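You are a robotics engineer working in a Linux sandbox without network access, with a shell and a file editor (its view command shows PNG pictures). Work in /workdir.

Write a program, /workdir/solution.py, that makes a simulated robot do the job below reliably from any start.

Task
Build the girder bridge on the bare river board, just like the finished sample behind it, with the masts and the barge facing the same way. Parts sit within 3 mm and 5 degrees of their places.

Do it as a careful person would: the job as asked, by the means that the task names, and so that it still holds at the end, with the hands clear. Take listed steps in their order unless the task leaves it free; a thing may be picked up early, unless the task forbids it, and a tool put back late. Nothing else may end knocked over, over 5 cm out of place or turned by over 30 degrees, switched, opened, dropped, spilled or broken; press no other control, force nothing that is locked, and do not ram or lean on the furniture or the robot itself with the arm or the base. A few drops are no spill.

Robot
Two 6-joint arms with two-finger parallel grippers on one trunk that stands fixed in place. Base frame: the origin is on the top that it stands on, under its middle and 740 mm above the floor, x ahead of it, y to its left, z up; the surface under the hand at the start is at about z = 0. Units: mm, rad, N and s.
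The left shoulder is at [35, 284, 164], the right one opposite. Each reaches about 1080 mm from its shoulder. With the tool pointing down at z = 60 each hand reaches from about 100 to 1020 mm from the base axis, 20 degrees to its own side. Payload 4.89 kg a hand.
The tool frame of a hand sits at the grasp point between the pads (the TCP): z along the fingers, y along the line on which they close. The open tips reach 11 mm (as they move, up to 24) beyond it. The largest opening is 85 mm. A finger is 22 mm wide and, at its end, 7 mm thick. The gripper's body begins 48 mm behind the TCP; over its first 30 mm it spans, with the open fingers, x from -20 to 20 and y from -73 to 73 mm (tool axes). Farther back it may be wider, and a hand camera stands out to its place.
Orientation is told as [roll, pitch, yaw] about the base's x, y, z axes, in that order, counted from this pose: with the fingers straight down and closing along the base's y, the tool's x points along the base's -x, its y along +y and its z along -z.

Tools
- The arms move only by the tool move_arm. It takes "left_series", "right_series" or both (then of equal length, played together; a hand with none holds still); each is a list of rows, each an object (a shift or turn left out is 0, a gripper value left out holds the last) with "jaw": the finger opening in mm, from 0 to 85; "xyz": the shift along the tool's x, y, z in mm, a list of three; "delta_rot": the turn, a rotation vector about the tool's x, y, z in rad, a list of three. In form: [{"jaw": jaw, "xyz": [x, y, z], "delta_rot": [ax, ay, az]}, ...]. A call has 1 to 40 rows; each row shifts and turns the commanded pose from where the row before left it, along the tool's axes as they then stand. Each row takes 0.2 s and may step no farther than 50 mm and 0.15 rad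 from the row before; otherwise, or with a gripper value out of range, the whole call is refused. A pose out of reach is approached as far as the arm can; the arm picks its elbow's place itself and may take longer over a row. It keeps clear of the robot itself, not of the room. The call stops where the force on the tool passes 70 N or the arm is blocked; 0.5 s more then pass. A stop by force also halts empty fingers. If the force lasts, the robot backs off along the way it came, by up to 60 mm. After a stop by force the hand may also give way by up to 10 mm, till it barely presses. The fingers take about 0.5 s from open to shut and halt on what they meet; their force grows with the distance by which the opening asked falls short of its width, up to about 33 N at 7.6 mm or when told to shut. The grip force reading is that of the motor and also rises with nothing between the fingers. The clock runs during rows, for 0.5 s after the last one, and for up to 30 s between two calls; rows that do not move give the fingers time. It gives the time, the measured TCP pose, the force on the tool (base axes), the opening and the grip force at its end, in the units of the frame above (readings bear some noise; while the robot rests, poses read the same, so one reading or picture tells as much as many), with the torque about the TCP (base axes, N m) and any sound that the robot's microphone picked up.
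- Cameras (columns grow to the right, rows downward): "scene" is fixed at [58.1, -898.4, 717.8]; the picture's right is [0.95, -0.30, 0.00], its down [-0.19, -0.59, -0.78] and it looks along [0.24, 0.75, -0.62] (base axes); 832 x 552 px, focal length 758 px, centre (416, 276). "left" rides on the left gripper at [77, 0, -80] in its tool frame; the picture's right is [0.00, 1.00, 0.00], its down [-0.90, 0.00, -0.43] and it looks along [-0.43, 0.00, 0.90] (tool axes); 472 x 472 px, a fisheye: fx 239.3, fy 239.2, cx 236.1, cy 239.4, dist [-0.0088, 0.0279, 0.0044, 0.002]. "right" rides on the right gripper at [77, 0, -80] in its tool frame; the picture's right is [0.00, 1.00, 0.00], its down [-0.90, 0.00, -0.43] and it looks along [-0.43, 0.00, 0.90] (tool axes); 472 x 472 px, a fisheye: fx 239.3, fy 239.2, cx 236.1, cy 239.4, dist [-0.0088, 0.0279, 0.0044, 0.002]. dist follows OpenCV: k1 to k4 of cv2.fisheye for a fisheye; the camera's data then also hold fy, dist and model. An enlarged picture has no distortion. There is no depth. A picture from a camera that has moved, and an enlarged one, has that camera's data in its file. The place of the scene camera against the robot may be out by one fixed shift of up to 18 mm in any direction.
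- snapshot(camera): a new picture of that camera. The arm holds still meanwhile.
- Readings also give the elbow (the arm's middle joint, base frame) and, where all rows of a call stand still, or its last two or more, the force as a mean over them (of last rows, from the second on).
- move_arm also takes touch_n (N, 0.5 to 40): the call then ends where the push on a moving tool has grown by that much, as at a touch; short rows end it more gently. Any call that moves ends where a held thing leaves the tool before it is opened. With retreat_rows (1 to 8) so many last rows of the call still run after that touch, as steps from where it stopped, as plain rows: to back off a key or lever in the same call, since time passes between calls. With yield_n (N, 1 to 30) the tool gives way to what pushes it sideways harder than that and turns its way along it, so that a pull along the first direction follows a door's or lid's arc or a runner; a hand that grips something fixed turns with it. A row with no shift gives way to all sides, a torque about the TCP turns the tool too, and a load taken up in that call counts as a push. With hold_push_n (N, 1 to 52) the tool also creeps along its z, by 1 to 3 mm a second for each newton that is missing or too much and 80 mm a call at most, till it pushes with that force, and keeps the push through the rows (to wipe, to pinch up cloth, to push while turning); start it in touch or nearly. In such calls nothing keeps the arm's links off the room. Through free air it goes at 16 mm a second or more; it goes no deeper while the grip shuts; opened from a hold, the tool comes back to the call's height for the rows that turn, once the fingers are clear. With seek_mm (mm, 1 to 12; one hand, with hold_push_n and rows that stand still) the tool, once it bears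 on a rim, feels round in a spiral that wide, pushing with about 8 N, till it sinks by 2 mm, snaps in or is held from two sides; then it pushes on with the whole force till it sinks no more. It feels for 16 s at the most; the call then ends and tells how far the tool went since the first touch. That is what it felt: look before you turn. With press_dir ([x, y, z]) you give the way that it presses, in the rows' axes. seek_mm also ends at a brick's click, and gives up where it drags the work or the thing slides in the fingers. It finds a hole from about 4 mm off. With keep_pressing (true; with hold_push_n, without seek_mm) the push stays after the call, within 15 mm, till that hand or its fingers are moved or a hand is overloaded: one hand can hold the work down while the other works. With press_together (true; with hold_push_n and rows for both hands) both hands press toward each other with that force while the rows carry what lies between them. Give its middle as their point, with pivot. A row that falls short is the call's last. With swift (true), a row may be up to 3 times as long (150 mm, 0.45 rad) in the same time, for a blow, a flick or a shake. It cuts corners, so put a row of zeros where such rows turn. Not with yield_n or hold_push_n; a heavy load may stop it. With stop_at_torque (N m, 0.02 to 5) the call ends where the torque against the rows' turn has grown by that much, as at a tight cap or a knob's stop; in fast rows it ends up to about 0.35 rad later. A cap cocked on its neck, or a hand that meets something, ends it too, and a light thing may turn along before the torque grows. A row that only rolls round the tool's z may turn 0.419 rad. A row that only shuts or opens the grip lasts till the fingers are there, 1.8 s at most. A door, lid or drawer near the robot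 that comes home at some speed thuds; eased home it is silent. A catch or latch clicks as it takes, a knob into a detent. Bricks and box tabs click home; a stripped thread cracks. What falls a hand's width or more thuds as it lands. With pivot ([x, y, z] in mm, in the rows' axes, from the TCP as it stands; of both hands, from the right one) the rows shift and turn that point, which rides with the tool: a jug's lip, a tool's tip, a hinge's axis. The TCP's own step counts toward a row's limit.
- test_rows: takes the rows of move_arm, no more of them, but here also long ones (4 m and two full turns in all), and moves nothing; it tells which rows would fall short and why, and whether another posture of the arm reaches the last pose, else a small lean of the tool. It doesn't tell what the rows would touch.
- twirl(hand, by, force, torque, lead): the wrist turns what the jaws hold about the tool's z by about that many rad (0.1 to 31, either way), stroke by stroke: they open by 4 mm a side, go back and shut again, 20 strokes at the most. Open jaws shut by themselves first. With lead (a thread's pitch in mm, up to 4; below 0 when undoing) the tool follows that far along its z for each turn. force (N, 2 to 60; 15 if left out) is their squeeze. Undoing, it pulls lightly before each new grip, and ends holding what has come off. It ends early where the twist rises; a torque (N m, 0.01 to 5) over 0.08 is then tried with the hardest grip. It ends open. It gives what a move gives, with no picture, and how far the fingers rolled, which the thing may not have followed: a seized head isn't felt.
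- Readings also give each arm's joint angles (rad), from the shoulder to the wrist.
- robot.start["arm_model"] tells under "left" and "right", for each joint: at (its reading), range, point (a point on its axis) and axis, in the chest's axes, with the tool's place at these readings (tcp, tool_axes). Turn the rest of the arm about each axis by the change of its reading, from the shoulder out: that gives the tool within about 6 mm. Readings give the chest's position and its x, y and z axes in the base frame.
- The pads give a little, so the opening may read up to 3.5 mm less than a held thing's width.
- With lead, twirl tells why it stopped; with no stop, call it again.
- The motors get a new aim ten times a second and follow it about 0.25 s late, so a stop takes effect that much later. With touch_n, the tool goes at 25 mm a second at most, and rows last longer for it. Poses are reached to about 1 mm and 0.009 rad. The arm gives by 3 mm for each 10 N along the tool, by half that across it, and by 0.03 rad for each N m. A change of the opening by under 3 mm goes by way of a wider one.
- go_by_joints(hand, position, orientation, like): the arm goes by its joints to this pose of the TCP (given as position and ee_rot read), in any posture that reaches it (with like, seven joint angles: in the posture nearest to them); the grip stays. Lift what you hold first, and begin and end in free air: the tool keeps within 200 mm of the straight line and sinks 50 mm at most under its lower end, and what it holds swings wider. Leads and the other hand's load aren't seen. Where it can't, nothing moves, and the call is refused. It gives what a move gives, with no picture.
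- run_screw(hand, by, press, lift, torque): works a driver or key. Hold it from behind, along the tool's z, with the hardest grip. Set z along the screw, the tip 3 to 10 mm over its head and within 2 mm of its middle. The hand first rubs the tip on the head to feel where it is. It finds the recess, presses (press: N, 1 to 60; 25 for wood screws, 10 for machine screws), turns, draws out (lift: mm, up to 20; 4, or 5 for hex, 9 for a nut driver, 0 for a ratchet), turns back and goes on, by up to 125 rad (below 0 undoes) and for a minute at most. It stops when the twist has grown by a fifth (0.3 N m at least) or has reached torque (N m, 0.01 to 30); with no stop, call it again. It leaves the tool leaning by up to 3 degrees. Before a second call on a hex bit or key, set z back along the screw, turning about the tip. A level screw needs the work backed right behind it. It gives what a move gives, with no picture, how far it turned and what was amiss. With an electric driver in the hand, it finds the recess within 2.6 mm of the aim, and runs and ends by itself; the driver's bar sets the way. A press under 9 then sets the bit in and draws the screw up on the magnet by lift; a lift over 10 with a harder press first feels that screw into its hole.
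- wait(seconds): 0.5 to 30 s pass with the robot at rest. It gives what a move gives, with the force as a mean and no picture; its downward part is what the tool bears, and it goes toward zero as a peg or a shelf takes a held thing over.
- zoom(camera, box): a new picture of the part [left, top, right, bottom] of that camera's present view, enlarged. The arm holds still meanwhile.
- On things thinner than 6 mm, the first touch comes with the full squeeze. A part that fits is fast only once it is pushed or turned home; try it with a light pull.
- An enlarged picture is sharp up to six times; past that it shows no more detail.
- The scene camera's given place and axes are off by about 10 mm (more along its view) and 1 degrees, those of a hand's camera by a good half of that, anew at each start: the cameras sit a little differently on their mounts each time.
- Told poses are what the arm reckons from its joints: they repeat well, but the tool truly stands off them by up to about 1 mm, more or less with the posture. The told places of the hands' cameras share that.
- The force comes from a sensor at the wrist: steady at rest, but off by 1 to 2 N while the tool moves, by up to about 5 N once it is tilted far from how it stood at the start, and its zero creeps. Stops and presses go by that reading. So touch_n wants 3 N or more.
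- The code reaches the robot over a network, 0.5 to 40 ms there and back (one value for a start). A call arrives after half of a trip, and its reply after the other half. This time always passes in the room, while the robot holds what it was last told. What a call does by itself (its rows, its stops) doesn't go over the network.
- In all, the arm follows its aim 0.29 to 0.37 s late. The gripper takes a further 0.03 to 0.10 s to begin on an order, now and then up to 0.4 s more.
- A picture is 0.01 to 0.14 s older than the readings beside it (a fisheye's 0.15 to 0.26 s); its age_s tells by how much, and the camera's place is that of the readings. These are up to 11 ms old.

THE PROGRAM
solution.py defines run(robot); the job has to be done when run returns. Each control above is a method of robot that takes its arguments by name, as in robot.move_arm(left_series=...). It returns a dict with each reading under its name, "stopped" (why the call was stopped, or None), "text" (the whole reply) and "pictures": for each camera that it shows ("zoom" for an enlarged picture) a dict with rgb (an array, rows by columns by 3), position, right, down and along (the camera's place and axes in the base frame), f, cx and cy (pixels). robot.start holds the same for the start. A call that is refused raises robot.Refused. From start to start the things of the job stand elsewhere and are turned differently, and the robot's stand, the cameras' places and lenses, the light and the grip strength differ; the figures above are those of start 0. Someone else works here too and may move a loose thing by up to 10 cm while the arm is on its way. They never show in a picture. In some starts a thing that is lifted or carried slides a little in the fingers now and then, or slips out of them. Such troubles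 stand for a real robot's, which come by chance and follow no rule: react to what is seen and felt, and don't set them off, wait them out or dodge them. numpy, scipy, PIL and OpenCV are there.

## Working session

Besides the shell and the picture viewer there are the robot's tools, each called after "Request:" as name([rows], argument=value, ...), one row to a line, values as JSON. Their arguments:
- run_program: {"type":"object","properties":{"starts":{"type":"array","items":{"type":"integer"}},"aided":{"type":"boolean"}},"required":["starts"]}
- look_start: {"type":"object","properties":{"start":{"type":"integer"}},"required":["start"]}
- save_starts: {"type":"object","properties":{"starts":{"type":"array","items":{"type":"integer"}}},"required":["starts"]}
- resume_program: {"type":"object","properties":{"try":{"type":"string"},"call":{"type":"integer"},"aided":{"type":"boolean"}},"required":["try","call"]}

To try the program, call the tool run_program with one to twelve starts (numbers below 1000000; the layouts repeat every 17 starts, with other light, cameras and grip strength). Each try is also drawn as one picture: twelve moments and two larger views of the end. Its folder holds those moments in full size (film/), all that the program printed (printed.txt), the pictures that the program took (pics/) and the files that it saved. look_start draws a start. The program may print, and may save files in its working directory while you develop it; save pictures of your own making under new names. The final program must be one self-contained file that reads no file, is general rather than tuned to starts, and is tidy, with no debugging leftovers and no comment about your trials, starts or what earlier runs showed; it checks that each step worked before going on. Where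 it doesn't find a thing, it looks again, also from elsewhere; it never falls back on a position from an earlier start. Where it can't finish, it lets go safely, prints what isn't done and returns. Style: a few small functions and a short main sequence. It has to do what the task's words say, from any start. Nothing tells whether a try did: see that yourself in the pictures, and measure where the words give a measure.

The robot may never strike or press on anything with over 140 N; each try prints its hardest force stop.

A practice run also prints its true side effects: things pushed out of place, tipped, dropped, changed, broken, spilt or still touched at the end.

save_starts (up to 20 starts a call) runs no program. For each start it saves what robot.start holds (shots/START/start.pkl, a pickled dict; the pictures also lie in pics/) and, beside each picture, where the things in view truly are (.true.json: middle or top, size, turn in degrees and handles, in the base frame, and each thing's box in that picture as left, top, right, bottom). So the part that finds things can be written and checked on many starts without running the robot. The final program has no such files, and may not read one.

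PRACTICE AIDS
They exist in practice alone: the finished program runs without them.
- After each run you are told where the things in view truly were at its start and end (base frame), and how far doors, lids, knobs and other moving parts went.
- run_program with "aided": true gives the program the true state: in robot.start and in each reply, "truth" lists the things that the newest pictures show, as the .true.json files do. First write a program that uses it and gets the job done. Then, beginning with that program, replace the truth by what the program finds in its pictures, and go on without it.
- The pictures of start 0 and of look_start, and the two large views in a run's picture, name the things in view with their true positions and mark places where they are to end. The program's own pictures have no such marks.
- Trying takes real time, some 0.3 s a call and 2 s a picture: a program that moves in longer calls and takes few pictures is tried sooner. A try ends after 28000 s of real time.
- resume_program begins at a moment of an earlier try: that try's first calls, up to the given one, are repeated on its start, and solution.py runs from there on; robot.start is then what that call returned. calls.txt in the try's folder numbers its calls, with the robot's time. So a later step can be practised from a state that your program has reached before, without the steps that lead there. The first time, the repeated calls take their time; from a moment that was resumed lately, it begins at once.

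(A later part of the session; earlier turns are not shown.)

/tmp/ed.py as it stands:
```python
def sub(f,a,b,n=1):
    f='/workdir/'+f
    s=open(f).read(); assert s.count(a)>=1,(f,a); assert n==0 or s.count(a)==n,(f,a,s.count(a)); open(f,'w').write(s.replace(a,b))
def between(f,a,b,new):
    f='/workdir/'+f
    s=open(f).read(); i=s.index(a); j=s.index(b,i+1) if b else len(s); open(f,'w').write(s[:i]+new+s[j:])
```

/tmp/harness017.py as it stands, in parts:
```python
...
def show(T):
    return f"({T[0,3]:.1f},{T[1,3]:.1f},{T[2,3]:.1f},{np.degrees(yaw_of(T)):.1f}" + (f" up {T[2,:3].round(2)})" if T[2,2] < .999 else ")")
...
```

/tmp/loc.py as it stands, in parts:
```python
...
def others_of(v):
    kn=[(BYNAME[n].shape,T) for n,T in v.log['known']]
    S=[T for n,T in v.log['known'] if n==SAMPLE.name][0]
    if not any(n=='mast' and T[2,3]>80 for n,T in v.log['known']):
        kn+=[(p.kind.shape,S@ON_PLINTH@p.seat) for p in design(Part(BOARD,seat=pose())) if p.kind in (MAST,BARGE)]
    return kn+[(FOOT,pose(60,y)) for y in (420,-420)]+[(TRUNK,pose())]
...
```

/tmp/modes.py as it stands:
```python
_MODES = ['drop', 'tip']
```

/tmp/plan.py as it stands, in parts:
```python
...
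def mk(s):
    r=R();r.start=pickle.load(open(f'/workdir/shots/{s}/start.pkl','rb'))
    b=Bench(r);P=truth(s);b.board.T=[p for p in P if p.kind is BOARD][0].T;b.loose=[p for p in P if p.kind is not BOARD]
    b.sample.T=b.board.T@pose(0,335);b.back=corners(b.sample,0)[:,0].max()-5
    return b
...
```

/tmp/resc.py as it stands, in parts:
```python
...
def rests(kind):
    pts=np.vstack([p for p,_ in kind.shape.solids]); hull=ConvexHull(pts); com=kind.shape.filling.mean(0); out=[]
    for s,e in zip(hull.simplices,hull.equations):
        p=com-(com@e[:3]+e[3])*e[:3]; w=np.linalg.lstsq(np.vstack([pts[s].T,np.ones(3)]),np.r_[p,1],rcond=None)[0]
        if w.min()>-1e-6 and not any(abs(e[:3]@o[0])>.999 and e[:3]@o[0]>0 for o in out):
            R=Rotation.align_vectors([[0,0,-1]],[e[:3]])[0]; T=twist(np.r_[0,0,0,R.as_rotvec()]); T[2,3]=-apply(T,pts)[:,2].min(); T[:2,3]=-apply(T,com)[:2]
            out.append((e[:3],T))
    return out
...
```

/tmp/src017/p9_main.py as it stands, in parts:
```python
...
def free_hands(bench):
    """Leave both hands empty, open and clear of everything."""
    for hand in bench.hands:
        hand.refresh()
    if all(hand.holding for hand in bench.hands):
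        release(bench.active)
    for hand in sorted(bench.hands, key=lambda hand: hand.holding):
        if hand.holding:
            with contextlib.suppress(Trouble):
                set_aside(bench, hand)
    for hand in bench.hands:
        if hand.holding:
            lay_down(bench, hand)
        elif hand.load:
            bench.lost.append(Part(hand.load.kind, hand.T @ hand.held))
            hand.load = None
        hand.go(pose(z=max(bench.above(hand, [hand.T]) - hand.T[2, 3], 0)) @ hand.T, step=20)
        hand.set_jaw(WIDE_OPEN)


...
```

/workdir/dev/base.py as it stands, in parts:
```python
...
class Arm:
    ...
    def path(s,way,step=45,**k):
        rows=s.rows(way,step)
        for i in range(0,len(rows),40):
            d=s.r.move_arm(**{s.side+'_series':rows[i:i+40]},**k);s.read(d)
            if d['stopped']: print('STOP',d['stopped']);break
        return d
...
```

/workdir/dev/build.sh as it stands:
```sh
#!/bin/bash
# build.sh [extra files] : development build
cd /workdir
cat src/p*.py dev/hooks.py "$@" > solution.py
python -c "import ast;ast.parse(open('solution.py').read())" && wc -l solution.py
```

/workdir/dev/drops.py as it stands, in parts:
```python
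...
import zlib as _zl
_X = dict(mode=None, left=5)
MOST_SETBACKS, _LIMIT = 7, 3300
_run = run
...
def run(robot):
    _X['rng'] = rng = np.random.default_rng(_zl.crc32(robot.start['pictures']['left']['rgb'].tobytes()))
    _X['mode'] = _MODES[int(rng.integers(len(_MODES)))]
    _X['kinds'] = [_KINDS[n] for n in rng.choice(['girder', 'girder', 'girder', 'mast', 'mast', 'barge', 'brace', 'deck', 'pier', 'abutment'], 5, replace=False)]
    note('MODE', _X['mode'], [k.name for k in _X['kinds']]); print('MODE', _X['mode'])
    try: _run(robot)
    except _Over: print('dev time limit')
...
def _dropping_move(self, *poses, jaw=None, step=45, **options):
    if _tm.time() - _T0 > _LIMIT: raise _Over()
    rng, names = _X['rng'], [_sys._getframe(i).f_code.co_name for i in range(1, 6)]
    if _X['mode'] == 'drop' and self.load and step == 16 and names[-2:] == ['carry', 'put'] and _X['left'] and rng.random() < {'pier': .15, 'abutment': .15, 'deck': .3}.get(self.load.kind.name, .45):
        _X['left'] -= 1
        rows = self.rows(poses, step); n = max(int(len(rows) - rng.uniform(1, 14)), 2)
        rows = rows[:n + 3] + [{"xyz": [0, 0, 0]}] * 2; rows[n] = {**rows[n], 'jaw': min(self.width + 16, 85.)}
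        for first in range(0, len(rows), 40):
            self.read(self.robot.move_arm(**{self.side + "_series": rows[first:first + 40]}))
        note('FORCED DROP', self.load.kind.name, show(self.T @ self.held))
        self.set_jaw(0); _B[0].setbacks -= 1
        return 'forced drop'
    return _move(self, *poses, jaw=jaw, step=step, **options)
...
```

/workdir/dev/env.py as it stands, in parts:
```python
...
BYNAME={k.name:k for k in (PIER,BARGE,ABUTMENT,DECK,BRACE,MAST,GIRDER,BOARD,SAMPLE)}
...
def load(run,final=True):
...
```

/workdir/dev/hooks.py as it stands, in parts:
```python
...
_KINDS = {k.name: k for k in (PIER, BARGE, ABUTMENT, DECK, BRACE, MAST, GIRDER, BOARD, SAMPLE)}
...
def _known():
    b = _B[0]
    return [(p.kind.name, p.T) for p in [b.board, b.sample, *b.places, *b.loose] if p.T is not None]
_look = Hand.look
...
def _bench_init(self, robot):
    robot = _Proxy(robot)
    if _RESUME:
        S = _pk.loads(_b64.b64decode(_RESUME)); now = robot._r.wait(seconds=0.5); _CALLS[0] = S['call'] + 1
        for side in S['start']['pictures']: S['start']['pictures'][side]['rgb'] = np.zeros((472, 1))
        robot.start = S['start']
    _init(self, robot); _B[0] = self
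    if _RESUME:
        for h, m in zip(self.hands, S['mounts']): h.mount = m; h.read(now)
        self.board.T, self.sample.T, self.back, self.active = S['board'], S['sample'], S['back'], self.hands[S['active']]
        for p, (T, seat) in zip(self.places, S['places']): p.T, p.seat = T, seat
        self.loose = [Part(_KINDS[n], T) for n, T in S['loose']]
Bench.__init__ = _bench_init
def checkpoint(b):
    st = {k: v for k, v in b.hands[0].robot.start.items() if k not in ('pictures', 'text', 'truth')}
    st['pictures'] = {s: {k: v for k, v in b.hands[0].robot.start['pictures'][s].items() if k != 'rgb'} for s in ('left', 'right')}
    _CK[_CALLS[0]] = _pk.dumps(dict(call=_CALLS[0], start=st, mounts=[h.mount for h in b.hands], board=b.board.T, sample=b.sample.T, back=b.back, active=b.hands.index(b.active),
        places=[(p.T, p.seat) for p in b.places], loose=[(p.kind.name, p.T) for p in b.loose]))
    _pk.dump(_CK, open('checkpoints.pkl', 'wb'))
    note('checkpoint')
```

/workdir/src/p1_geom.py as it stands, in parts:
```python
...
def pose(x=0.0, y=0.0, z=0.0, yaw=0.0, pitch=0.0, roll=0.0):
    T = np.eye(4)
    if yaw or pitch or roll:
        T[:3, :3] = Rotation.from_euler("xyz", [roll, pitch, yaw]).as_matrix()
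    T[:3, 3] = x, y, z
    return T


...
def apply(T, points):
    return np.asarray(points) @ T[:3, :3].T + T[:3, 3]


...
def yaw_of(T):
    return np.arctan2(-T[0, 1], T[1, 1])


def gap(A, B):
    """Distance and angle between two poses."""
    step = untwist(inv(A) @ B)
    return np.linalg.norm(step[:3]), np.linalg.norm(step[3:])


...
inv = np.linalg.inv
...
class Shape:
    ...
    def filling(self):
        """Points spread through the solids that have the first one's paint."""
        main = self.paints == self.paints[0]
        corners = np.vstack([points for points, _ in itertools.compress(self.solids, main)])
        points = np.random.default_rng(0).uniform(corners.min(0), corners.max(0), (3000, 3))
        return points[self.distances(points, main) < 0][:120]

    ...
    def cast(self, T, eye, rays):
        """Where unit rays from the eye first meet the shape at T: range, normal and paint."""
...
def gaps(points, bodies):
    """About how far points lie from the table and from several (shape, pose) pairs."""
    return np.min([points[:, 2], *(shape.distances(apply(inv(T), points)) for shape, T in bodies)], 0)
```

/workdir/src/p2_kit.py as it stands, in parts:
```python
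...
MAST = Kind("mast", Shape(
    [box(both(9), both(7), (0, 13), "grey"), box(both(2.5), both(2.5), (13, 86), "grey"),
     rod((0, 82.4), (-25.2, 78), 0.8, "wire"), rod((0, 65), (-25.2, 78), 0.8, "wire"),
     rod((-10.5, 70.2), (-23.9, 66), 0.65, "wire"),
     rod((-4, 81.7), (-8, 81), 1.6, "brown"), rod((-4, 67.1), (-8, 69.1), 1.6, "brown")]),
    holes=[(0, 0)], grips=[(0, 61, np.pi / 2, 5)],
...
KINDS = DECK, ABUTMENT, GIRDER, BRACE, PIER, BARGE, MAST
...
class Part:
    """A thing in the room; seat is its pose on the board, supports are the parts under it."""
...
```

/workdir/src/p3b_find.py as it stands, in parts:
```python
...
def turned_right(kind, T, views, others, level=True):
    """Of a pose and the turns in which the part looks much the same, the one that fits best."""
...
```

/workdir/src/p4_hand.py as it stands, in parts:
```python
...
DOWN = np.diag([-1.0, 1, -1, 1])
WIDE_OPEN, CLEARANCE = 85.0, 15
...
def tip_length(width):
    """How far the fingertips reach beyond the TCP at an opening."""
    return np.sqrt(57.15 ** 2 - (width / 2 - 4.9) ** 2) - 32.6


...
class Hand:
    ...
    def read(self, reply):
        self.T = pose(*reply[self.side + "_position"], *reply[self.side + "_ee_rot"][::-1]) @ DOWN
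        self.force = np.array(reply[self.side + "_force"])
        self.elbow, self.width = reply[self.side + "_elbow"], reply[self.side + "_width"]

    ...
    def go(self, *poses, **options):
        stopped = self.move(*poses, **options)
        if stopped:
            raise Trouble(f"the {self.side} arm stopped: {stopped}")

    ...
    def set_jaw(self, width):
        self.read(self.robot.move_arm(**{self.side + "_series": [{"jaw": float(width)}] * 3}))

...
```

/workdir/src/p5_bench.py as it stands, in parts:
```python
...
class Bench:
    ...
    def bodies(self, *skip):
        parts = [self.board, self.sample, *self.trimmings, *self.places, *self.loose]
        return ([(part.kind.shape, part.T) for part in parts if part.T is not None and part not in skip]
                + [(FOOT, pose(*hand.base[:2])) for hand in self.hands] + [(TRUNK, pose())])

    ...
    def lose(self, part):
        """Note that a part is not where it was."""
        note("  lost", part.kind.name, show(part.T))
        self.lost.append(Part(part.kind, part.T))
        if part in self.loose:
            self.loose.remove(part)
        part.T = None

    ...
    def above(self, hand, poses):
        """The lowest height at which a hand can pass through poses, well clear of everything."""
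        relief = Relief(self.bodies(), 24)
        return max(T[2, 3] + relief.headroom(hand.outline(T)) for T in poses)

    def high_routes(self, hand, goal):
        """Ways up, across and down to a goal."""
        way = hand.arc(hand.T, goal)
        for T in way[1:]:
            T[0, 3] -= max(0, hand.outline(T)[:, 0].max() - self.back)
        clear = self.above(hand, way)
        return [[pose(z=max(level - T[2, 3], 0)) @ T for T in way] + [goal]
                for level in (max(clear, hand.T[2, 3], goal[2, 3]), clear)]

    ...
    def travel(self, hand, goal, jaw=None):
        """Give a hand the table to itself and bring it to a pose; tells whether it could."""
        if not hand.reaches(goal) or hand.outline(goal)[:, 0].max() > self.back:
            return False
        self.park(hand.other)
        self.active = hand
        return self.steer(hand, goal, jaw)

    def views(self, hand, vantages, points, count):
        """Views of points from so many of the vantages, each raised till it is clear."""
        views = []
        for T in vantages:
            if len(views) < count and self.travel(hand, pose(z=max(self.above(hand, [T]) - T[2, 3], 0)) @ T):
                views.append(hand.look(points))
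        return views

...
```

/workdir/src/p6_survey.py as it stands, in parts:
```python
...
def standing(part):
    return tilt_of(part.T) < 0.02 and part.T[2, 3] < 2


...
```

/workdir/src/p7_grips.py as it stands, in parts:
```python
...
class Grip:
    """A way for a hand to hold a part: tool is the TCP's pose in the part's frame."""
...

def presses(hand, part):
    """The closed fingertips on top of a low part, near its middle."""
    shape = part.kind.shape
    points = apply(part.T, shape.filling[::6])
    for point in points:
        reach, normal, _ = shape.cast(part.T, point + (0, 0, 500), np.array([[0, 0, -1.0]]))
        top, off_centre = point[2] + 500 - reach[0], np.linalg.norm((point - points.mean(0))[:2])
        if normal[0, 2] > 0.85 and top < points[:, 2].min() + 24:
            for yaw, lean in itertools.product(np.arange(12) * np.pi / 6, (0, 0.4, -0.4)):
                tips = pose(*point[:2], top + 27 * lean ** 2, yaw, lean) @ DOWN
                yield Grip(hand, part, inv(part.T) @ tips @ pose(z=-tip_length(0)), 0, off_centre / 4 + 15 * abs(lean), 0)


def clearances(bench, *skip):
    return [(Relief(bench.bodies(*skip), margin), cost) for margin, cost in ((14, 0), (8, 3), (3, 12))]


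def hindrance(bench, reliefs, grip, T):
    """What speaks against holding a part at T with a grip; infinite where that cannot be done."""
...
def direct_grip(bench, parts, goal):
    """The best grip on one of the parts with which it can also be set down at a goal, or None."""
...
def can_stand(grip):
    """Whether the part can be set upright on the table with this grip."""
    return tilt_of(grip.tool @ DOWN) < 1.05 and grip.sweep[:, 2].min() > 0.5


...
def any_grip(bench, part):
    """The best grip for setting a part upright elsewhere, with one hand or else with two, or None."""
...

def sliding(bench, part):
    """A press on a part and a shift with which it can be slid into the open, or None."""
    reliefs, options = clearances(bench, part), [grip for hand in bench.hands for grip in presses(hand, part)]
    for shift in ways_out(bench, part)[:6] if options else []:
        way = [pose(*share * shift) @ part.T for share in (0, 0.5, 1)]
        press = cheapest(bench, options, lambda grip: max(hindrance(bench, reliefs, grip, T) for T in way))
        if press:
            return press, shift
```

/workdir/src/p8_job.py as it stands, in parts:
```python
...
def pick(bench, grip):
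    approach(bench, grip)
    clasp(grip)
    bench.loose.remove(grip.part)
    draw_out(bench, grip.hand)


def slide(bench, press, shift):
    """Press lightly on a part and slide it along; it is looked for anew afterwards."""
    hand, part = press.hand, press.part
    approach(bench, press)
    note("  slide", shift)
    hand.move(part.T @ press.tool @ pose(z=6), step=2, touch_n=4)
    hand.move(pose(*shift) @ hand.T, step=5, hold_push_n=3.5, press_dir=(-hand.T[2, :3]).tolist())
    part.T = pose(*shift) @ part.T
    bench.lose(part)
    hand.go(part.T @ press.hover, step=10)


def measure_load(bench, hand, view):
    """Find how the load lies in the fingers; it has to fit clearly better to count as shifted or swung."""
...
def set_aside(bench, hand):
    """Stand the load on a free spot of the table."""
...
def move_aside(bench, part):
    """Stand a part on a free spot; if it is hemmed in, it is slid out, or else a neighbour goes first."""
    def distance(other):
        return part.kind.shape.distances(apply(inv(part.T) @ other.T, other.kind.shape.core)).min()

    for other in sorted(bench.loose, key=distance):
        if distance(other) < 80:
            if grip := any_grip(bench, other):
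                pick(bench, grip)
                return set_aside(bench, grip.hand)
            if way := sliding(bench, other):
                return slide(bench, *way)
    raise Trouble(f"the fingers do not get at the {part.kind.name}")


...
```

```bash
cd /workdir; export OMP_NUM_THREADS=1 OPENBLAS_NUM_THREADS=1; cat > /tmp/e6.py <<'EOF'
exec(open('/tmp/ed.py').read())
sub('src/p8_job.py','''    part.T = pose(*shift) @ part.T
    bench.lose(part)
    hand.go(part.T @ press.hover, step=10)
''','''    part.T = pose(*shift) @ part.T
    hover = part.T @ press.hover
    bench.lose(part)
    hand.go(hover, step=10)
    bench.withdraw(hand)
''')
sub('src/p9_main.py','''        hand.go(pose(z=max(bench.above(hand, [hand.T]) - hand.T[2, 3], 0)) @ hand.T, step=20)
        hand.set_jaw(WIDE_OPEN)
''','''        bench.withdraw(hand)
''')
sub('src/p5_bench.py','''    def high_routes(''','''    def raised(self, hand, T):
        return pose(z=max(self.above(hand, [T]) - T[2, 3], 0)) @ T

    def withdraw(self, hand):
        """Lift an empty hand clear of everything and open it."""
        hand.go(self.raised(hand, hand.T), step=20)
        hand.set_jaw(WIDE_OPEN)

    def high_routes(''')
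sub('src/p5_bench.py','''self.travel(hand, pose(z=max(self.above(hand, [T]) - T[2, 3], 0)) @ T):''','''self.travel(hand, self.raised(hand, T)):''')
EOF
python /tmp/e6.py
cat > /tmp/mc.py <<'EOF'
import sys; sys.path.insert(0,'/tmp')
from resc import *
RS={k:rests(k) for k in KINDS}
def state(seed):
    rng=np.random.default_rng(seed); s=int(rng.integers(17)); b=mk(s); k=int(rng.integers(1,14))
    for pl in b.places[:k+1]:
        b.loose.remove([p for p in b.loose if p.kind is pl.kind][0])
    for pl in b.places[:k]: pl.T=b.board.T@pl.seat
    pl=b.places[k]; kind=pl.kind; oth=b.bodies()
    up=rng.random()<.6
    for _ in range(500):
        rest=pose() if up else RS[kind][rng.integers(len(RS[kind]))][1]
        yaw=yaw_of(pl.seat)+(rng.normal()*.15 if rng.random()<.5 else rng.uniform(-3.2,3.2))
        x,y=pl.seat[0,3]+rng.normal()*50,rng.uniform(-130,130)
        for z in (0,12):
            T=b.board.T@pose(x,y,z,yaw)@rest
            c=apply(inv(b.board.T)@T,kind.shape.heart)
            if z==12 and not(abs(c[0])<188 and abs(c[1])<58): continue
            if gaps(apply(T,np.vstack([kind.shape.core,kind.shape.mids[::3]]))+(0,0,.3),oth).min()>-.2 or (kind is MAST and gaps(apply(T,kind.shape.core)+(0,0,.3),oth).min()>-.2):
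                part=Part(kind,T); b.loose.append(part); return b,part,s,k
    return state(seed+100000)
if __name__=='__main__':
  for seed in range(int(sys.argv[1]),int(sys.argv[2])):
    b,part,s,k=state(seed); t=time.time(); out=[]
    desc=f"{seed} s{s} k{k} {part.kind.name} {show(inv(b.board.T)@part.T)}"
    for step in range(3):
        if standing(part) and direct_grip(b,[part],b.board.T@b.places[k].seat): out.append('direct');break
        g=any_grip(b,part)
        if g: out.append('grip' if can_stand(g) else 'pass');break
        w=sliding(b,part)
        if not w: out.append('STUCK');break
        out.append(f'slide{w[1][:2].round()}c{w[0].cost:.0f}');part.T=pose(*w[1])@part.T
    print(desc,*out,f'{time.time()-t:.0f}s',flush=True)
EOF
(timeout 560 python /tmp/mc.py 0 150 > /tmp/mcA.txt 2>&1 &); timeout 560 python /tmp/mc.py 150 300 > /tmp/mcB.txt 2>&1; cat /tmp/mcA.txt /tmp/mcB.txt | wc -l;  cat /tmp/mcA.txt /tmp/mcB.txt | grep -v "direct\|grip\|pass" ; cat /tmp/mcA.txt /tmp/mcB.txt | grep slide | grep -v STUCK
```

```text
300
6 s7 k7 girder (126.2,-44.2,12.0,178.8) STUCK 33s
63 s7 k8 girder (-76.0,-122.9,69.0,177.8 up [-0.  0. -1.]) STUCK 11s
84 s11 k10 brace (36.5,-53.1,12.0,0.9) slide[-50.  -0.]c14 STUCK 37s
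122 s14 k11 brace (-107.9,110.4,0.0,24.2) STUCK 3s
123 s0 k9 girder (-29.5,81.1,0.0,1.7) slide[18. -8.]c7 STUCK 5s
154 s5 k8 girder (-116.2,121.6,69.0,-21.6 up [-0.  0. -1.]) STUCK 16s
169 s15 k7 girder (128.3,-79.6,69.0,-179.2 up [-0.  0. -1.]) STUCK 12s
176 s3 k12 mast (140.5,-36.4,12.0,135.3) STUCK 102s
181 s11 k11 brace (-83.7,11.4,12.0,162.1) STUCK 85s
186 s0 k8 girder (-84.3,106.4,69.0,169.2 up [-0.  0. -1.]) STUCK 12s
200 s0 k9 girder (-0.4,127.1,69.0,-5.6 up [-0.  0. -1.]) STUCK 9s
227 s6 k7 girder (116.8,-46.3,12.0,176.2) STUCK 14s
231 s3 k8 girder (-80.2,96.9,69.0,-165.4 up [-0.  0. -1.]) STUCK 10s
256 s7 k10 brace (10.5,-76.9,29.0,-2.4 up [ 0. -1.  0.]) STUCK 8s
269 s15 k5 deck (-21.1,93.9,0.0,179.3) STUCK 1s
276 s10 k11 brace (-59.2,51.7,12.0,178.9) STUCK 7s
281 s8 k6 girder (120.1,92.4,69.0,10.8 up [-0.  0. -1.]) STUCK 8s
283 s2 k10 brace (74.8,-27.4,12.0,0.1) slide[-70.  -0.]c13 STUCK 18s
289 s11 k11 brace (-62.0,-5.6,12.0,173.5) STUCK 37s
298 s8 k7 girder (34.1,-117.4,69.0,-162.7 up [-0.  0. -1.]) STUCK 6s
299 s13 k10 brace (70.1,1.6,12.0,-14.0) STUCK 43s
2 s14 k4 deck (129.4,90.8,0.0,1.1) slide[20.  0.]c4 direct 3s
30 s1 k4 deck (61.2,95.6,0.0,-1.8) slide[20.  0.]c4 direct 3s
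100 s13 k11 brace (-73.1,21.1,12.0,101.1) slide[70.  0.]c20 grip 27s
105 s4 k9 girder (-71.7,-129.5,4.6,-178.6 up [ 0.   -1.   -0.02]) slide[-37.  15.]c2 pass 17s
114 s2 k10 brace (62.7,-101.6,0.0,1.2) slide[-18.   8.]c5 direct 3s
135 s8 k8 girder (60.3,-82.1,0.0,-1.4) slide[-18.   8.]c7 direct 3s
163 s7 k11 brace (-72.8,100.7,0.0,-172.4) slide[30.  0.]c5 direct 3s
175 s12 k8 girder (50.6,-48.1,12.0,176.5) slide[-28. -11.]c7 grip 31s
187 s9 k4 deck (137.5,97.5,0.0,-3.5) slide[20.  0.]c4 direct 2s
199 s7 k9 girder (-49.1,145.1,16.2,163.0 up [ 0.    0.98 -0.21]) slide[30.  0.]c2 pass 10s
202 s3 k5 deck (-67.5,-89.8,0.0,-179.4) slide[-27. -65.]c4 direct 2s
236 s9 k11 brace (-90.1,25.3,12.0,-94.0) slide[60.  0.]c14 grip 16s
238 s11 k6 girder (38.1,18.0,28.2,-53.2 up [ 0.    0.98 -0.21]) slide[80.  0.]c7 pass 8s
246 s12 k4 deck (-34.8,-94.1,0.0,0.8) slide[-30.  -0.]c4 direct 1s
261 s8 k5 deck (27.9,-100.7,0.0,172.3) slide[-20.  -0.]c4 direct 2s
263 s14 k5 deck (-109.3,95.1,0.0,178.2) slide[28. 28.]c4 direct 2s
264 s1 k5 deck (-53.8,-94.2,0.0,178.0) slide[-20.  -0.]c4 direct 2s
265 s12 k5 deck (-38.7,98.0,0.0,-176.8) slide[20.  0.]c4 direct 2s
275 s3 k13 mast (-145.6,-44.1,22.1,-174.6 up [ 1.    0.   -0.09]) slide[-0. 80.]c10 pass 15s
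```

```bash
cd /workdir; export OMP_NUM_THREADS=1 OPENBLAS_NUM_THREADS=1; cat > /tmp/e7.py <<'EOF'
exec(open('/tmp/ed.py').read())
between('src/p7_grips.py','def presses(','def clearances(','''def presses(hand, part, height):
    """The closed fingertips on top of a part, where it is not over a height."""
    shape = part.kind.shape
    points = apply(part.T, shape.filling[::6])
    for point in points:
        reach, normal, _ = shape.cast(part.T, point + (0, 0, 500), np.array([[0, 0, -1.0]]))
        top, off_centre = point[2] + 500 - reach[0], np.linalg.norm((point - points.mean(0))[:2])
        if normal[0, 2] > 0.85 and top < points[:, 2].min() + height:
            for yaw, lean in itertools.product(np.arange(12) * np.pi / 6, (0, 0.4, -0.4, 0.7, -0.7)):
                tool = pose(*point[:2], top + 11 * abs(np.sin(lean)), yaw, lean) @ DOWN @ pose(z=-tip_length(0))
                yield Grip(hand, part, inv(part.T) @ tool, 0, off_centre / 4 + 15 * abs(lean), 0)


''')
sub('src/p7_grips.py','''def sliding(bench, part):
    """A press on a part and a shift with which it can be slid into the open, or None."""
    reliefs, options = clearances(bench, part), [grip for hand in bench.hands for grip in presses(hand, part)]
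''','''def sliding(bench, part, height):
    """A press on a part and a shift with which it can be slid into the open, or None."""
    reliefs = clearances(bench, part)
    options = [press for hand in bench.hands for press in presses(hand, part, height)]
    options = [press for press in options if hindrance(bench, reliefs, press, part.T) < np.inf]
''')
sub('src/p8_job.py','''    for other in sorted(bench.loose, key=distance):
        if distance(other) < 80:
            if grip := any_grip(bench, other):
                pick(bench, grip)
                return set_aside(bench, grip.hand)
            if way := sliding(bench, other):
                return slide(bench, *way)
''','''    neighbours = [other for other in sorted(bench.loose, key=distance) if distance(other) < 80]
    for height, other in itertools.product((24, 100), neighbours):
        if grip := any_grip(bench, other):
            pick(bench, grip)
            return set_aside(bench, grip.hand)
        if way := sliding(bench, other, height):
            return slide(bench, *way)
''')
sub('/../tmp/mc.py','w=sliding(b,part)','w=sliding(b,part,24) or sliding(b,part,100)')
sub('/../tmp/mc.py','range(int(sys.argv[1]),int(sys.argv[2]))','map(int,sys.argv[1:])')
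EOF
python /tmp/e7.py; (timeout 560 python /tmp/mc.py 6 84 122 123 176 181 2 105 > /tmp/mcA.txt 2>&1 &); timeout 560 python /tmp/mc.py 227 256 269 276 283 299 63 175 > /tmp/mcB.txt 2>&1; sleep 20; cat /tmp/mcA.txt /tmp/mcB.txt
```

```text
6 s7 k7 girder (126.2,-44.2,12.0,178.8) slide[-30.  -0.]c7 grip 18s
84 s11 k10 brace (36.5,-53.1,12.0,0.9) slide[-50.  -0.]c14 STUCK 21s
122 s14 k11 brace (-107.9,110.4,0.0,24.2) STUCK 8s
123 s0 k9 girder (-29.5,81.1,0.0,1.7) slide[18. -8.]c7 STUCK 6s
176 s3 k12 mast (140.5,-36.4,12.0,135.3) slide[-40.  -0.]c0 grip 29s
181 s11 k11 brace (-83.7,11.4,12.0,162.1) STUCK 12s
2 s14 k4 deck (129.4,90.8,0.0,1.1) slide[20.  0.]c4 direct 4s
105 s4 k9 girder (-71.7,-129.5,4.6,-178.6 up [ 0.   -1.   -0.02]) slide[-37.  15.]c2 pass 10s
227 s6 k7 girder (116.8,-46.3,12.0,176.2) slide[-30.  -0.]c13 grip 11s
256 s7 k10 brace (10.5,-76.9,29.0,-2.4 up [ 0. -1.  0.]) slide[-30.  -0.]c1 pass 14s
269 s15 k5 deck (-21.1,93.9,0.0,179.3) STUCK 8s
276 s10 k11 brace (-59.2,51.7,12.0,178.9) STUCK 14s
283 s2 k10 brace (74.8,-27.4,12.0,0.1) slide[-70.  -0.]c13 STUCK 23s
299 s13 k10 brace (70.1,1.6,12.0,-14.0) STUCK 12s
63 s7 k8 girder (-76.0,-122.9,69.0,177.8 up [-0.  0. -1.]) STUCK 7s
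175 s12 k8 girder (50.6,-48.1,12.0,176.5) slide[-28. -11.]c7 grip 15s
```

```bash
cd /workdir; export OMP_NUM_THREADS=1 OPENBLAS_NUM_THREADS=1; cat > /tmp/fb.py <<'EOF'
import sys; sys.path.insert(0,'/tmp')
from loc import *
for run in sys.argv[1:]:
    V,_=load(run); lines=open(f'/workdir/runs/{run}/log.txt').read().split('\n'); n0=None; plain=0; worst=1
    for l in lines:
        m=re.match(r'\[c\d+ v(\d+) \S+ pick (\w+) \w+ \(([-\d.]+),([-\d.]+),([-\d.]+)',l)
        if m: n0,kind,p=int(m[1]),BYNAME[m[2]],np.array(m.groups()[2:],float)
        m=re.match(r'\[c\d+ v(\d+) \S+\s+found (\(.*\)) ([\d.]+)',l)
        if m and int(m[1])>n0:
            views=V[n0:int(m[1])]; oth=others_of(views[0])
            i=min((i for i,(S,T) in enumerate(oth) if S is kind.shape),key=lambda i:np.linalg.norm(oth[i][1][:3,3]-p)); T=oth.pop(i)[1]
            f=turned_right(kind,T,views,oth,level=standing(Part(kind,T)))
            if standing(Part(kind,T)) and gap(f.T,T)[1]<.25 and f.match>.7 and abs(f.match-float(m[3]))<.08: plain+=1
            else: print(run[4:],n0,kind.name,'FROM',show(T),'OLD',m[2],m[3],'NEW',show(f.T),f'{f.match:.2f} {f.evidence:.0f}',flush=True)
            for v in views: v.rgb=v.file
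    print(run,'plain',plain,flush=True)
EOF
(timeout 570 python /tmp/fb.py 017_start4{5,6,7,8,9} > /tmp/fbA.txt 2>&1 &); timeout 570 python /tmp/fb.py 017_start5{0,1,2,3,4,5} > /tmp/fbB.txt 2>&1; sleep 5; cat /tmp/fbA.txt /tmp/fbB.txt | sed 's/  */ /g' | cut -c1-230
```

```text
start45 114 barge FROM (365.4,101.9,8.8,142.8 up [-0.26 -0.11 0.96]) OLD (362.2,102.6,17.5,-37.6 up [-0.26 0.1 -0.96]) 0.86 NEW (364.6,101.8,8.8,142.4 up [-0.26 -0.1 0.96]) 0.86 35
start45 124 barge FROM (362.2,102.6,17.5,-37.6 up [-0.26 0.1 -0.96]) OLD (361.9,102.8,17.4,-37.6 up [-0.26 0.1 -0.96]) 0.86 NEW (364.5,102.0,8.7,142.3 up [-0.26 -0.1 0.96]) 0.85 36
start45 165 barge FROM (294.2,89.6,13.3,-168.9) OLD (294.0,90.0,21.8,10.5 up [ 0.02 -0.04 -1. ]) 0.89 NEW (294.0,89.6,12.6,-169.4) 0.85 36
start45 175 barge FROM (294.0,90.0,21.8,10.5 up [ 0.02 -0.04 -1. ]) OLD (294.1,90.4,22.2,10.6 up [ 0.01 -0.04 -1. ]) 0.93 NEW (294.1,90.1,13.2,-169.2) 0.88 40
start45 197 barge FROM (493.3,-34.8,16.2,121.1 up [-0.24 0.06 -0.97]) OLD (493.2,-34.6,16.4,120.1 up [-0.23 0.01 -0.97]) 0.87 NEW (493.2,-34.6,16.3,120.1 up [-0.23 0.01 -0.97]) 0.88 33
017_start45 plain 21
start46 97 barge FROM (357.7,75.4,12.7,52.7) OLD (358.1,75.5,21.8,-127.4 up [-0. 0. -1.]) 0.89 NEW (358.0,75.4,12.8,52.7) 0.86 38
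start46 107 barge FROM (358.1,75.5,21.8,-127.4 up [-0. 0. -1.]) OLD (358.1,75.8,13.0,52.6) 0.91 NEW (358.1,75.8,13.0,52.6) 0.91 44
start46 117 barge FROM (358.1,75.8,13.0,52.6) OLD (357.9,75.5,21.5,-127.3 up [-0.01 -0. -1. ]) 0.87 NEW (357.8,75.4,12.5,52.7) 0.85 37
start46 127 barge FROM (357.9,75.5,21.5,-127.3 up [-0.01 -0. -1. ]) OLD (357.4,75.2,21.4,-127.5 up [ 0.01 0. -1. ]) 0.9 NEW (357.4,75.2,12.5,52.6) 0.85 36
start46 149 barge FROM (527.1,-124.7,16.3,60.8 up [-0.23 0.03 -0.97]) OLD (527.1,-124.9,16.6,60.3 up [-0.23 -0. -0.97]) 0.95 NEW (527.1,-124.7,16.7,60.2 up [-0.23 -0. -0.97]) 0.92 28
start46 237 mast FROM (490.2,-39.4,0.0,119.6) OLD (490.0,-39.5,0.5,119.7) 0.88 NEW (489.9,-39.6,0.7,-59.8) 0.88 38
start46 243 mast FROM (450.1,-119.8,0.4,120.5) OLD (450.7,-119.8,0.4,-59.5) 0.9 NEW (450.7,-119.8,0.4,-59.5) 0.89 36
017_start46 plain 25
start47 76 abutment FROM (341.3,-265.9,19.7,-91.4 up [-0.29 -0. 0.96]) OLD (341.5,-266.0,19.7,-91.4 up [-0.28 -0. 0.96]) 0.83 NEW (341.5,-266.0,19.7,-91.4 up [-0.28 -0. 0.96]) 0.83 80
start47 122 abutment FROM (195.8,-226.6,0.0,91.2) OLD (195.3,-227.1,0.5,91.6) 0.71 NEW (195.3,-227.1,0.5,91.6) 0.16 -0
start47 154 abutment FROM (-57.7,47.5,159.6,113.4 up [ 0.25 -0.28 -0.93]) OLD (-61.7,51.6,159.9,109.2 up [ 0.29 -0.37 -0.88]) 0.34 NEW (-60.3,50.8,159.7,-65.0 up [-0.3 0.34 -0.89]) 0.02 -1
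017_start47 plain 3
start48 95 barge FROM (194.7,58.2,12.4,95.2) OLD (195.0,58.8,21.2,-84.6 up [-0.01 -0. -1. ]) 0.85 NEW (195.0,58.6,12.2,95.3) 0.84 35
start48 105 barge FROM (195.0,58.8,21.2,-84.6 up [-0.01 -0. -1. ]) OLD (194.9,57.8,21.3,-84.8 up [ 0.01 0.01 -1. ]) 0.87 NEW (194.9,57.9,12.3,95.3) 0.85 36
start48 128 barge FROM (367.6,-34.2,15.8,-60.9 up [-0.23 -0.06 -0.97]) OLD (367.6,-34.5,16.3,-59.9 up [-0.23 0. -0.97]) 0.83 NEW (367.7,-34.6,16.3,-60.0 up [-0.23 -0. -0.97]) 0.82 27
start48 156 barge FROM (336.7,-23.4,8.5,-15.9 up [-0. -1. 0.01]) OLD (336.7,-23.6,8.8,2.2 up [-0. -1. 0.01]) 0.82 NEW (336.7,-23.6,8.7,-3.8 up [-0. -1. 0.01]) 0.82 29
start48 184 barge FROM (228.5,74.7,12.4,74.4) OLD (228.2,74.3,20.9,-105.8 up [ 0.01 -0. -1. ]) 0.91 NEW (228.3,74.4,11.9,74.2) 0.85 36
start48 194 barge FROM (228.2,74.3,20.9,-105.8 up [ 0.01 -0. -1. ]) OLD (228.3,74.9,21.0,-105.8 up [-0.01 -0.01 -1. ]) 0.92 NEW (228.2,74.6,12.0,74.1) 0.84 35
start48 216 barge FROM (372.7,-125.8,15.2,120.0 up [-0.23 0.01 -0.97]) OLD (372.5,-125.4,16.0,119.9 up [-0.23 0.01 -0.97]) 0.85 NEW (372.5,-125.3,16.0,119.9 up [-0.23 0.01 -0.97]) 0.86 31
start48 264 deck FROM (286.8,129.3,6.6,115.0 up [0.04 0.12 0.99]) OLD (288.0,129.6,16.7,-65.0 up [ 0.04 -0.13 -0.99]) 0.99 NEW (286.6,129.4,6.9,115.0 up [0.04 0.13 0.99]) 0.96 344
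start48 274 deck FROM (288.0,129.6,16.7,-65.0 up [ 0.04 -0.13 -0.99]) OLD (287.8,129.6,16.9,-65.0 up [ 0.04 -0.13 -0.99]) 0.99 NEW (286.5,129.4,7.1,115.0 up [0.04 0.13 0.99]) 0.95 343
start48 295 deck FROM (411.3,-193.4,16.8,120.2 up [-0. -0. -1.]) OLD (411.2,-194.0,17.2,120.1 up [ 0. -0.01 -1. ]) 0.98 NEW (411.2,-194.0,17.2,120.1 up [ 0. -0.01 -1. ]) 0.98 61
017_start48 plain 9
start49 82 pier FROM (501.3,-192.1,14.2,177.6 up [1. 0. 0.]) OLD (501.2,-191.9,14.0,177.5 up [1. 0. 0.01]) 0.92 NEW (501.2,-191.9,14.0,177.5 up [1. 0. 0.01]) 0.92 42
start49 107 girder FROM (296.8,276.5,4.9,64.3 up [-0. -1. -0.02]) OLD (296.7,276.2,4.7,70.8 up [ 0. -1. -0.02]) 0.88 NEW (296.7,276.2,4.7,70.8 up [ 0. -1. -0.02]) 0.88 196
start49 124 girder FROM (284.8,268.0,4.9,64.0 up [ 0. -1. -0.02]) OLD (285.1,268.4,5.0,61.7 up [ 0. -1. -0.02]) 0.85 NEW (285.1,268.4,5.0,61.7 up [ 0. -1. -0.02]) 0.85 178
start49 160 abutment FROM (135.6,332.4,28.0,57.1 up [0. 1. 0.01]) OLD (135.5,332.3,27.5,40.2 up [-0. 1. 0.]) 0.91 NEW (135.5,332.3,27.5,40.2 up [-0. 1. 0.]) 0.91 34
017_start49 plain 5
start50 137 deck FROM (418.9,-37.6,17.5,58.8) OLD (418.9,-37.5,17.3,58.8) 0.93 NEW (418.9,-37.5,17.3,58.8) 0.93 326
017_start50 plain 36
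start51 95 barge FROM (248.6,14.2,12.2,91.1) OLD (248.6,14.2,21.3,-88.8 up [-0.01 -0.01 -1. ]) 0.87 NEW (248.5,14.1,12.3,91.1) 0.83 34
start51 105 barge FROM (248.6,14.2,21.3,-88.8 up [-0.01 -0.01 -1. ]) OLD (248.7,14.5,21.5,-88.8 up [-0. -0.01 -1. ]) 0.86 NEW (248.6,14.4,12.5,91.2) 0.82 33
start51 116 barge FROM (248.9,14.3,21.7,-88.9 up [-0. -0.03 -1. ]) OLD (248.4,13.6,21.4,-89.0 up [ 0.01 0. -1. ]) 0.88 NEW (248.4,13.7,12.4,91.1) 0.85 36
start51 127 barge FROM (248.2,13.7,21.7,-89.0 up [ 0.01 0.02 -1. ]) OLD (248.3,13.6,21.4,-89.0 up [ 0. 0. -1.]) 0.84 NEW (248.3,13.7,12.4,91.1) 0.80 30
start51 138 barge FROM (248.3,13.7,21.4,-88.9 up [ 0.01 -0. -1. ]) OLD (248.3,13.9,12.6,91.1) 0.9 NEW (248.3,13.9,12.6,91.1) 0.90 42
start51 148 barge FROM (248.3,13.9,12.6,91.1) OLD (248.3,13.8,21.5,-88.9 up [ 0.01 0. -1. ]) 0.87 NEW (248.3,13.9,12.5,91.1) 0.81 31
start51 158 barge FROM (248.3,13.8,21.5,-88.9 up [ 0.01 0. -1. ]) OLD (248.4,14.0,12.5,91.2) 0.82 NEW (248.4,14.0,12.5,91.2) 0.82 33
start51 168 barge FROM (248.4,14.0,12.5,91.2) OLD (248.4,13.9,11.9,91.1) 0.85 NEW (248.4,13.9,11.9,91.1) 0.85 36
017_start51 plain 4
start52 103 barge FROM (402.5,42.1,7.5,130.0 up [0.19 0.26 0.95]) OLD (402.6,42.0,7.6,130.1 up [0.2 0.25 0.95]) 0.81 NEW (402.6,42.0,7.6,130.1 up [0.2 0.25 0.95]) 0.81 30
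start52 218 girder FROM (290.1,95.0,23.3,-90.6 up [ 0.16 -0. 0.99]) OLD (290.1,94.8,23.7,-90.6 up [0.16 0. 0.99]) 0.81 NEW (290.1,94.8,23.7,-90.6 up [0.16 0. 0.99]) 0.81 111
start52 292 mast FROM (564.5,96.5,0.0,94.8) OLD (564.5,96.4,-0.1,95.2) 0.88 NEW (564.5,96.4,-0.1,-85.4) 0.85 35
017_start52 plain 18
start53 140 barge FROM (401.5,43.6,7.7,137.7 up [0.23 0.18 0.96]) OLD (401.5,43.1,8.3,138.4 up [0.23 0.22 0.95]) 0.79 NEW (401.5,43.1,8.3,138.4 up [0.23 0.22 0.95]) 0.79 28
start53 176 deck FROM (407.2,-85.5,7.3,89.9 up [-0. 0.25 0.97]) OLD (409.7,-84.9,17.6,-90.1 up [-0. -0.26 -0.97]) 0.95 NEW (407.1,-84.9,7.9,89.9 up [-0. 0.26 0.97]) 0.95 330
start53 186 deck FROM (409.7,-84.9,17.6,-90.1 up [-0. -0.26 -0.97]) OLD (407.2,-84.8,8.0,89.9 up [-0. 0.26 0.97]) 0.94 NEW (407.2,-84.8,8.0,89.9 up [-0. 0.26 0.97]) 0.94 295
start53 196 deck FROM (407.2,-84.8,8.0,89.9 up [-0. 0.26 0.97]) OLD (407.2,-85.5,7.9,89.9 up [0. 0.25 0.97]) 0.95 NEW (407.2,-85.5,7.9,89.9 up [0. 0.25 0.97]) 0.95 294
start53 231 deck FROM (398.5,72.4,9.4,-90.0 up [ 0. -0.3 0.95]) OLD (401.7,72.1,19.5,90.0 up [ 0. 0.31 -0.95]) 0.96 NEW (398.6,72.1,9.9,-90.1 up [ 0. -0.31 0.95]) 0.95 321
start53 241 deck FROM (401.7,72.1,19.5,90.0 up [ 0. 0.31 -0.95]) OLD (401.7,72.3,18.9,90.1 up [-0.01 0.3 -0.95]) 0.91 NEW (398.7,72.4,9.3,-90.0 up [-0. -0.3 0.95]) 0.88 231
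start53 258 deck FROM (396.2,70.3,9.8,-89.9 up [-0. -0.32 0.95]) OLD (399.4,70.9,19.8,89.9 up [ 0. 0.33 -0.94]) 0.94 NEW (396.1,70.8,10.2,-90.1 up [ 0. -0.33 0.94]) 0.92 258
start53 268 deck FROM (399.4,70.9,19.8,89.9 up [ 0. 0.33 -0.94]) OLD (399.6,69.9,20.0,90.0 up [-0. 0.33 -0.94]) 0.94 NEW (396.3,69.8,10.6,-90.0 up [ 0. -0.33 0.94]) 0.94 274
start53 289 deck FROM (490.4,-81.1,17.6,-60.0 up [-0. 0. -1.]) OLD (490.3,-80.9,17.6,-60.0 up [ 0. -0. -1.]) 0.93 NEW (490.3,-80.9,17.6,-60.0 up [ 0. -0. -1.]) 0.93 58
017_start53 plain 11
start54 97 barge FROM (375.0,22.9,12.5,132.2) OLD (375.0,22.6,12.5,131.9) 0.85 NEW (375.0,22.6,12.5,131.9) 0.85 28
start54 172 deck FROM (402.1,32.4,12.5,-89.2 up [ 0. -0.05 1. ]) OLD (402.7,32.2,12.7,-89.3) 0.93 NEW (402.7,32.2,12.7,-89.3) 0.93 326
start54 210 deck FROM (428.3,-99.0,14.8,-89.6 up [0. 0.12 0.99]) OLD (426.7,-99.2,25.3,90.3 up [ 0. -0.13 -0.99]) 0.98 NEW (428.1,-99.1,15.2,-89.7 up [0. 0.13 0.99]) 0.91 258
start54 220 deck FROM (426.7,-99.2,25.3,90.3 up [ 0. -0.13 -0.99]) OLD (426.8,-98.4,25.1,90.3 up [-0. -0.13 -0.99]) 0.93 NEW (428.1,-98.3,15.2,-89.7 up [-0. 0.13 0.99]) 0.91 294
start54 241 deck FROM (529.9,280.6,16.7,90.2 up [-0. -0. -1.]) OLD (529.9,281.0,17.0,90.2 up [-0. 0. -1.]) 0.93 NEW (529.9,281.0,17.0,90.2 up [-0. 0. -1.]) 0.93 51
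017_start54 plain 23
start55 76 abutment FROM (135.6,-233.7,27.9,-148.2 up [ 0. -1. -0.]) OLD (135.5,-233.3,27.3,-56.2 up [ 0. -1. 0.]) 0.85 NEW (135.5,-233.3,27.3,-56.2 up [ 0. -1. 0.]) 0.85 33
start55 115 pier FROM (463.7,-396.4,27.9,85.3 up [ 0. 1. -0.]) OLD (463.1,-396.3,27.9,104.6 up [ 0. 1. -0.]) 0.86 NEW (463.1,-396.3,27.9,104.6 up [ 0. 1. -0.]) 0.86 33
017_start55 plain 5
```

```bash
cd /workdir; python - <<'EOF'
exec(open('/tmp/ed.py').read())
sub('dev/drops.py',"_X = dict(mode=None, left=5)\nMOST_SETBACKS, _LIMIT = 7, 3300","_X = dict(mode=None, left=4)\nMOST_SETBACKS, _LIMIT = 8, 4200")
sub('dev/drops.py',"[_KINDS[n] for n in rng.choice(['girder', 'girder', 'girder', 'mast', 'mast', 'barge', 'brace', 'deck', 'pier', 'abutment'], 5, replace=False)]","[_KINDS[n] for n in [*rng.choice(['girder', 'girder', 'barge', 'brace', 'deck', 'pier', 'abutment'], 5, replace=False), 'brace', 'mast', 'mast']]")
sub('dev/drops.py',"{'pier': .15, 'abutment': .15, 'deck': .3}.get(self.load.kind.name, .45)","{'pier': .1, 'abutment': .1, 'deck': .2, 'barge': .2, 'girder': .25}.get(self.load.kind.name, .45)")
sub('dev/drops.py',"rng.uniform(1, 14)","rng.uniform(1, 17)")
sub('dev/hooks.py',"[b.board, b.sample, *b.places, *b.loose]","[b.board, b.sample, *b.trimmings, *b.places, *b.loose]")
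sub('dev/hooks.py',"        self.loose = [Part(_KINDS[n], T) for n, T in S['loose']]\n","        self.loose = [Part(_KINDS[n], T) for n, T in S['loose']]\n        self.trimmings = [Part(_KINDS[n], T) for n, T in S.get('trimmings', [])]\n")
sub('dev/hooks.py',"loose=[(p.kind.name, p.T) for p in b.loose]))","loose=[(p.kind.name, p.T) for p in b.loose], trimmings=[(p.kind.name, p.T) for p in b.trimmings]))")
EOF
echo "_MODES = ['drop', 'drop', 'drop', 'tip']" > /tmp/modes.py; dev/build.sh dev/drops.py /tmp/modes.py; python -m pyflakes solution.py 2>&1 | head; cat dev/resume.sh
export OMP_NUM_THREADS=1 OPENBLAS_NUM_THREADS=1; timeout 500 python /tmp/plan.py 0 2 6 10
```

```text
1970 solution.py
python3.13: No module named pyflakes
#!/bin/bash
# resume.sh run call  : append the saved state to solution.py
cd /workdir; python -c "
import pickle,base64
print('_RESUME =',repr(base64.b64encode(pickle.load(open('runs/$1/checkpoints.pkl','rb'))[$2]).decode()))" >> solution.py
0 pie:l[19,0.0,54] abu:l[26,0.0,60] abu:l[24,0.0,60] bar:l1/0/3[38,0.0,40] dec:l[21,0.5,84] dec:l0/3/0[15,0.0,84] gir:l[18,0.0,98] gir:l[28,0.0,98] gir:l[27,0.0,150] gir:l[38,0.0,150] bra:r[37,0.6,150] bra:r0/3/0[22,0.3,150] mas:r[25,0.0,154] mas:r[24,0.0,103] 6 4
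2 pie:l[16,0.0,54] abu:l[50,0.0,60] abu:l[23,0.0,60] bar:l0/0/3[38,0.0,40] dec:l[37,0.1,99] dec:l1/0/0[50,0.5,93] gir:l[27,0.0,98] gir:l[36,0.0,98] gir:l[24,0.0,150] gir:r[24,0.0,150] bra:l[23,0.3,150] bra:l[36,0.3,150] mas:l[29,0.0,154] mas:l[21,0.0,154] 7 5
6 pie:r[33,0.0,56] abu:r[37,0.0,60] abu:r[19,0.0,109] bar:r4/0/3[26,0.0,90] dec:r[23,0.3,84] dec:r1/0/0[13,0.2,88] gir:r[22,0.0,98] gir:r[25,0.0,98] gir:r[24,0.0,150] gir:r[38,0.0,150] bra:r[31,0.5,150] bra:r[34,0.5,150] mas:r[41,0.0,154] mas:r[22,0.0,154] 6 4
10 pie:l[14,0.0,54] abu:l[18,0.0,60] abu:l[30,0.0,60] bar:l1/3/3[32,0.0,78] dec:l[43,0.2,114] dec:l0/12/0[26,0.3,101] gir:l[27,0.0,98] gir:l[29,0.0,98] gir:l[21,0.0,150] gir:r1/0/0[22,0.0,150] bra:r[38,0.7,150] bra:l[32,0.5,150] mas:l[25,0.0,154] mas:l[15,0.0,154] 6 4
```

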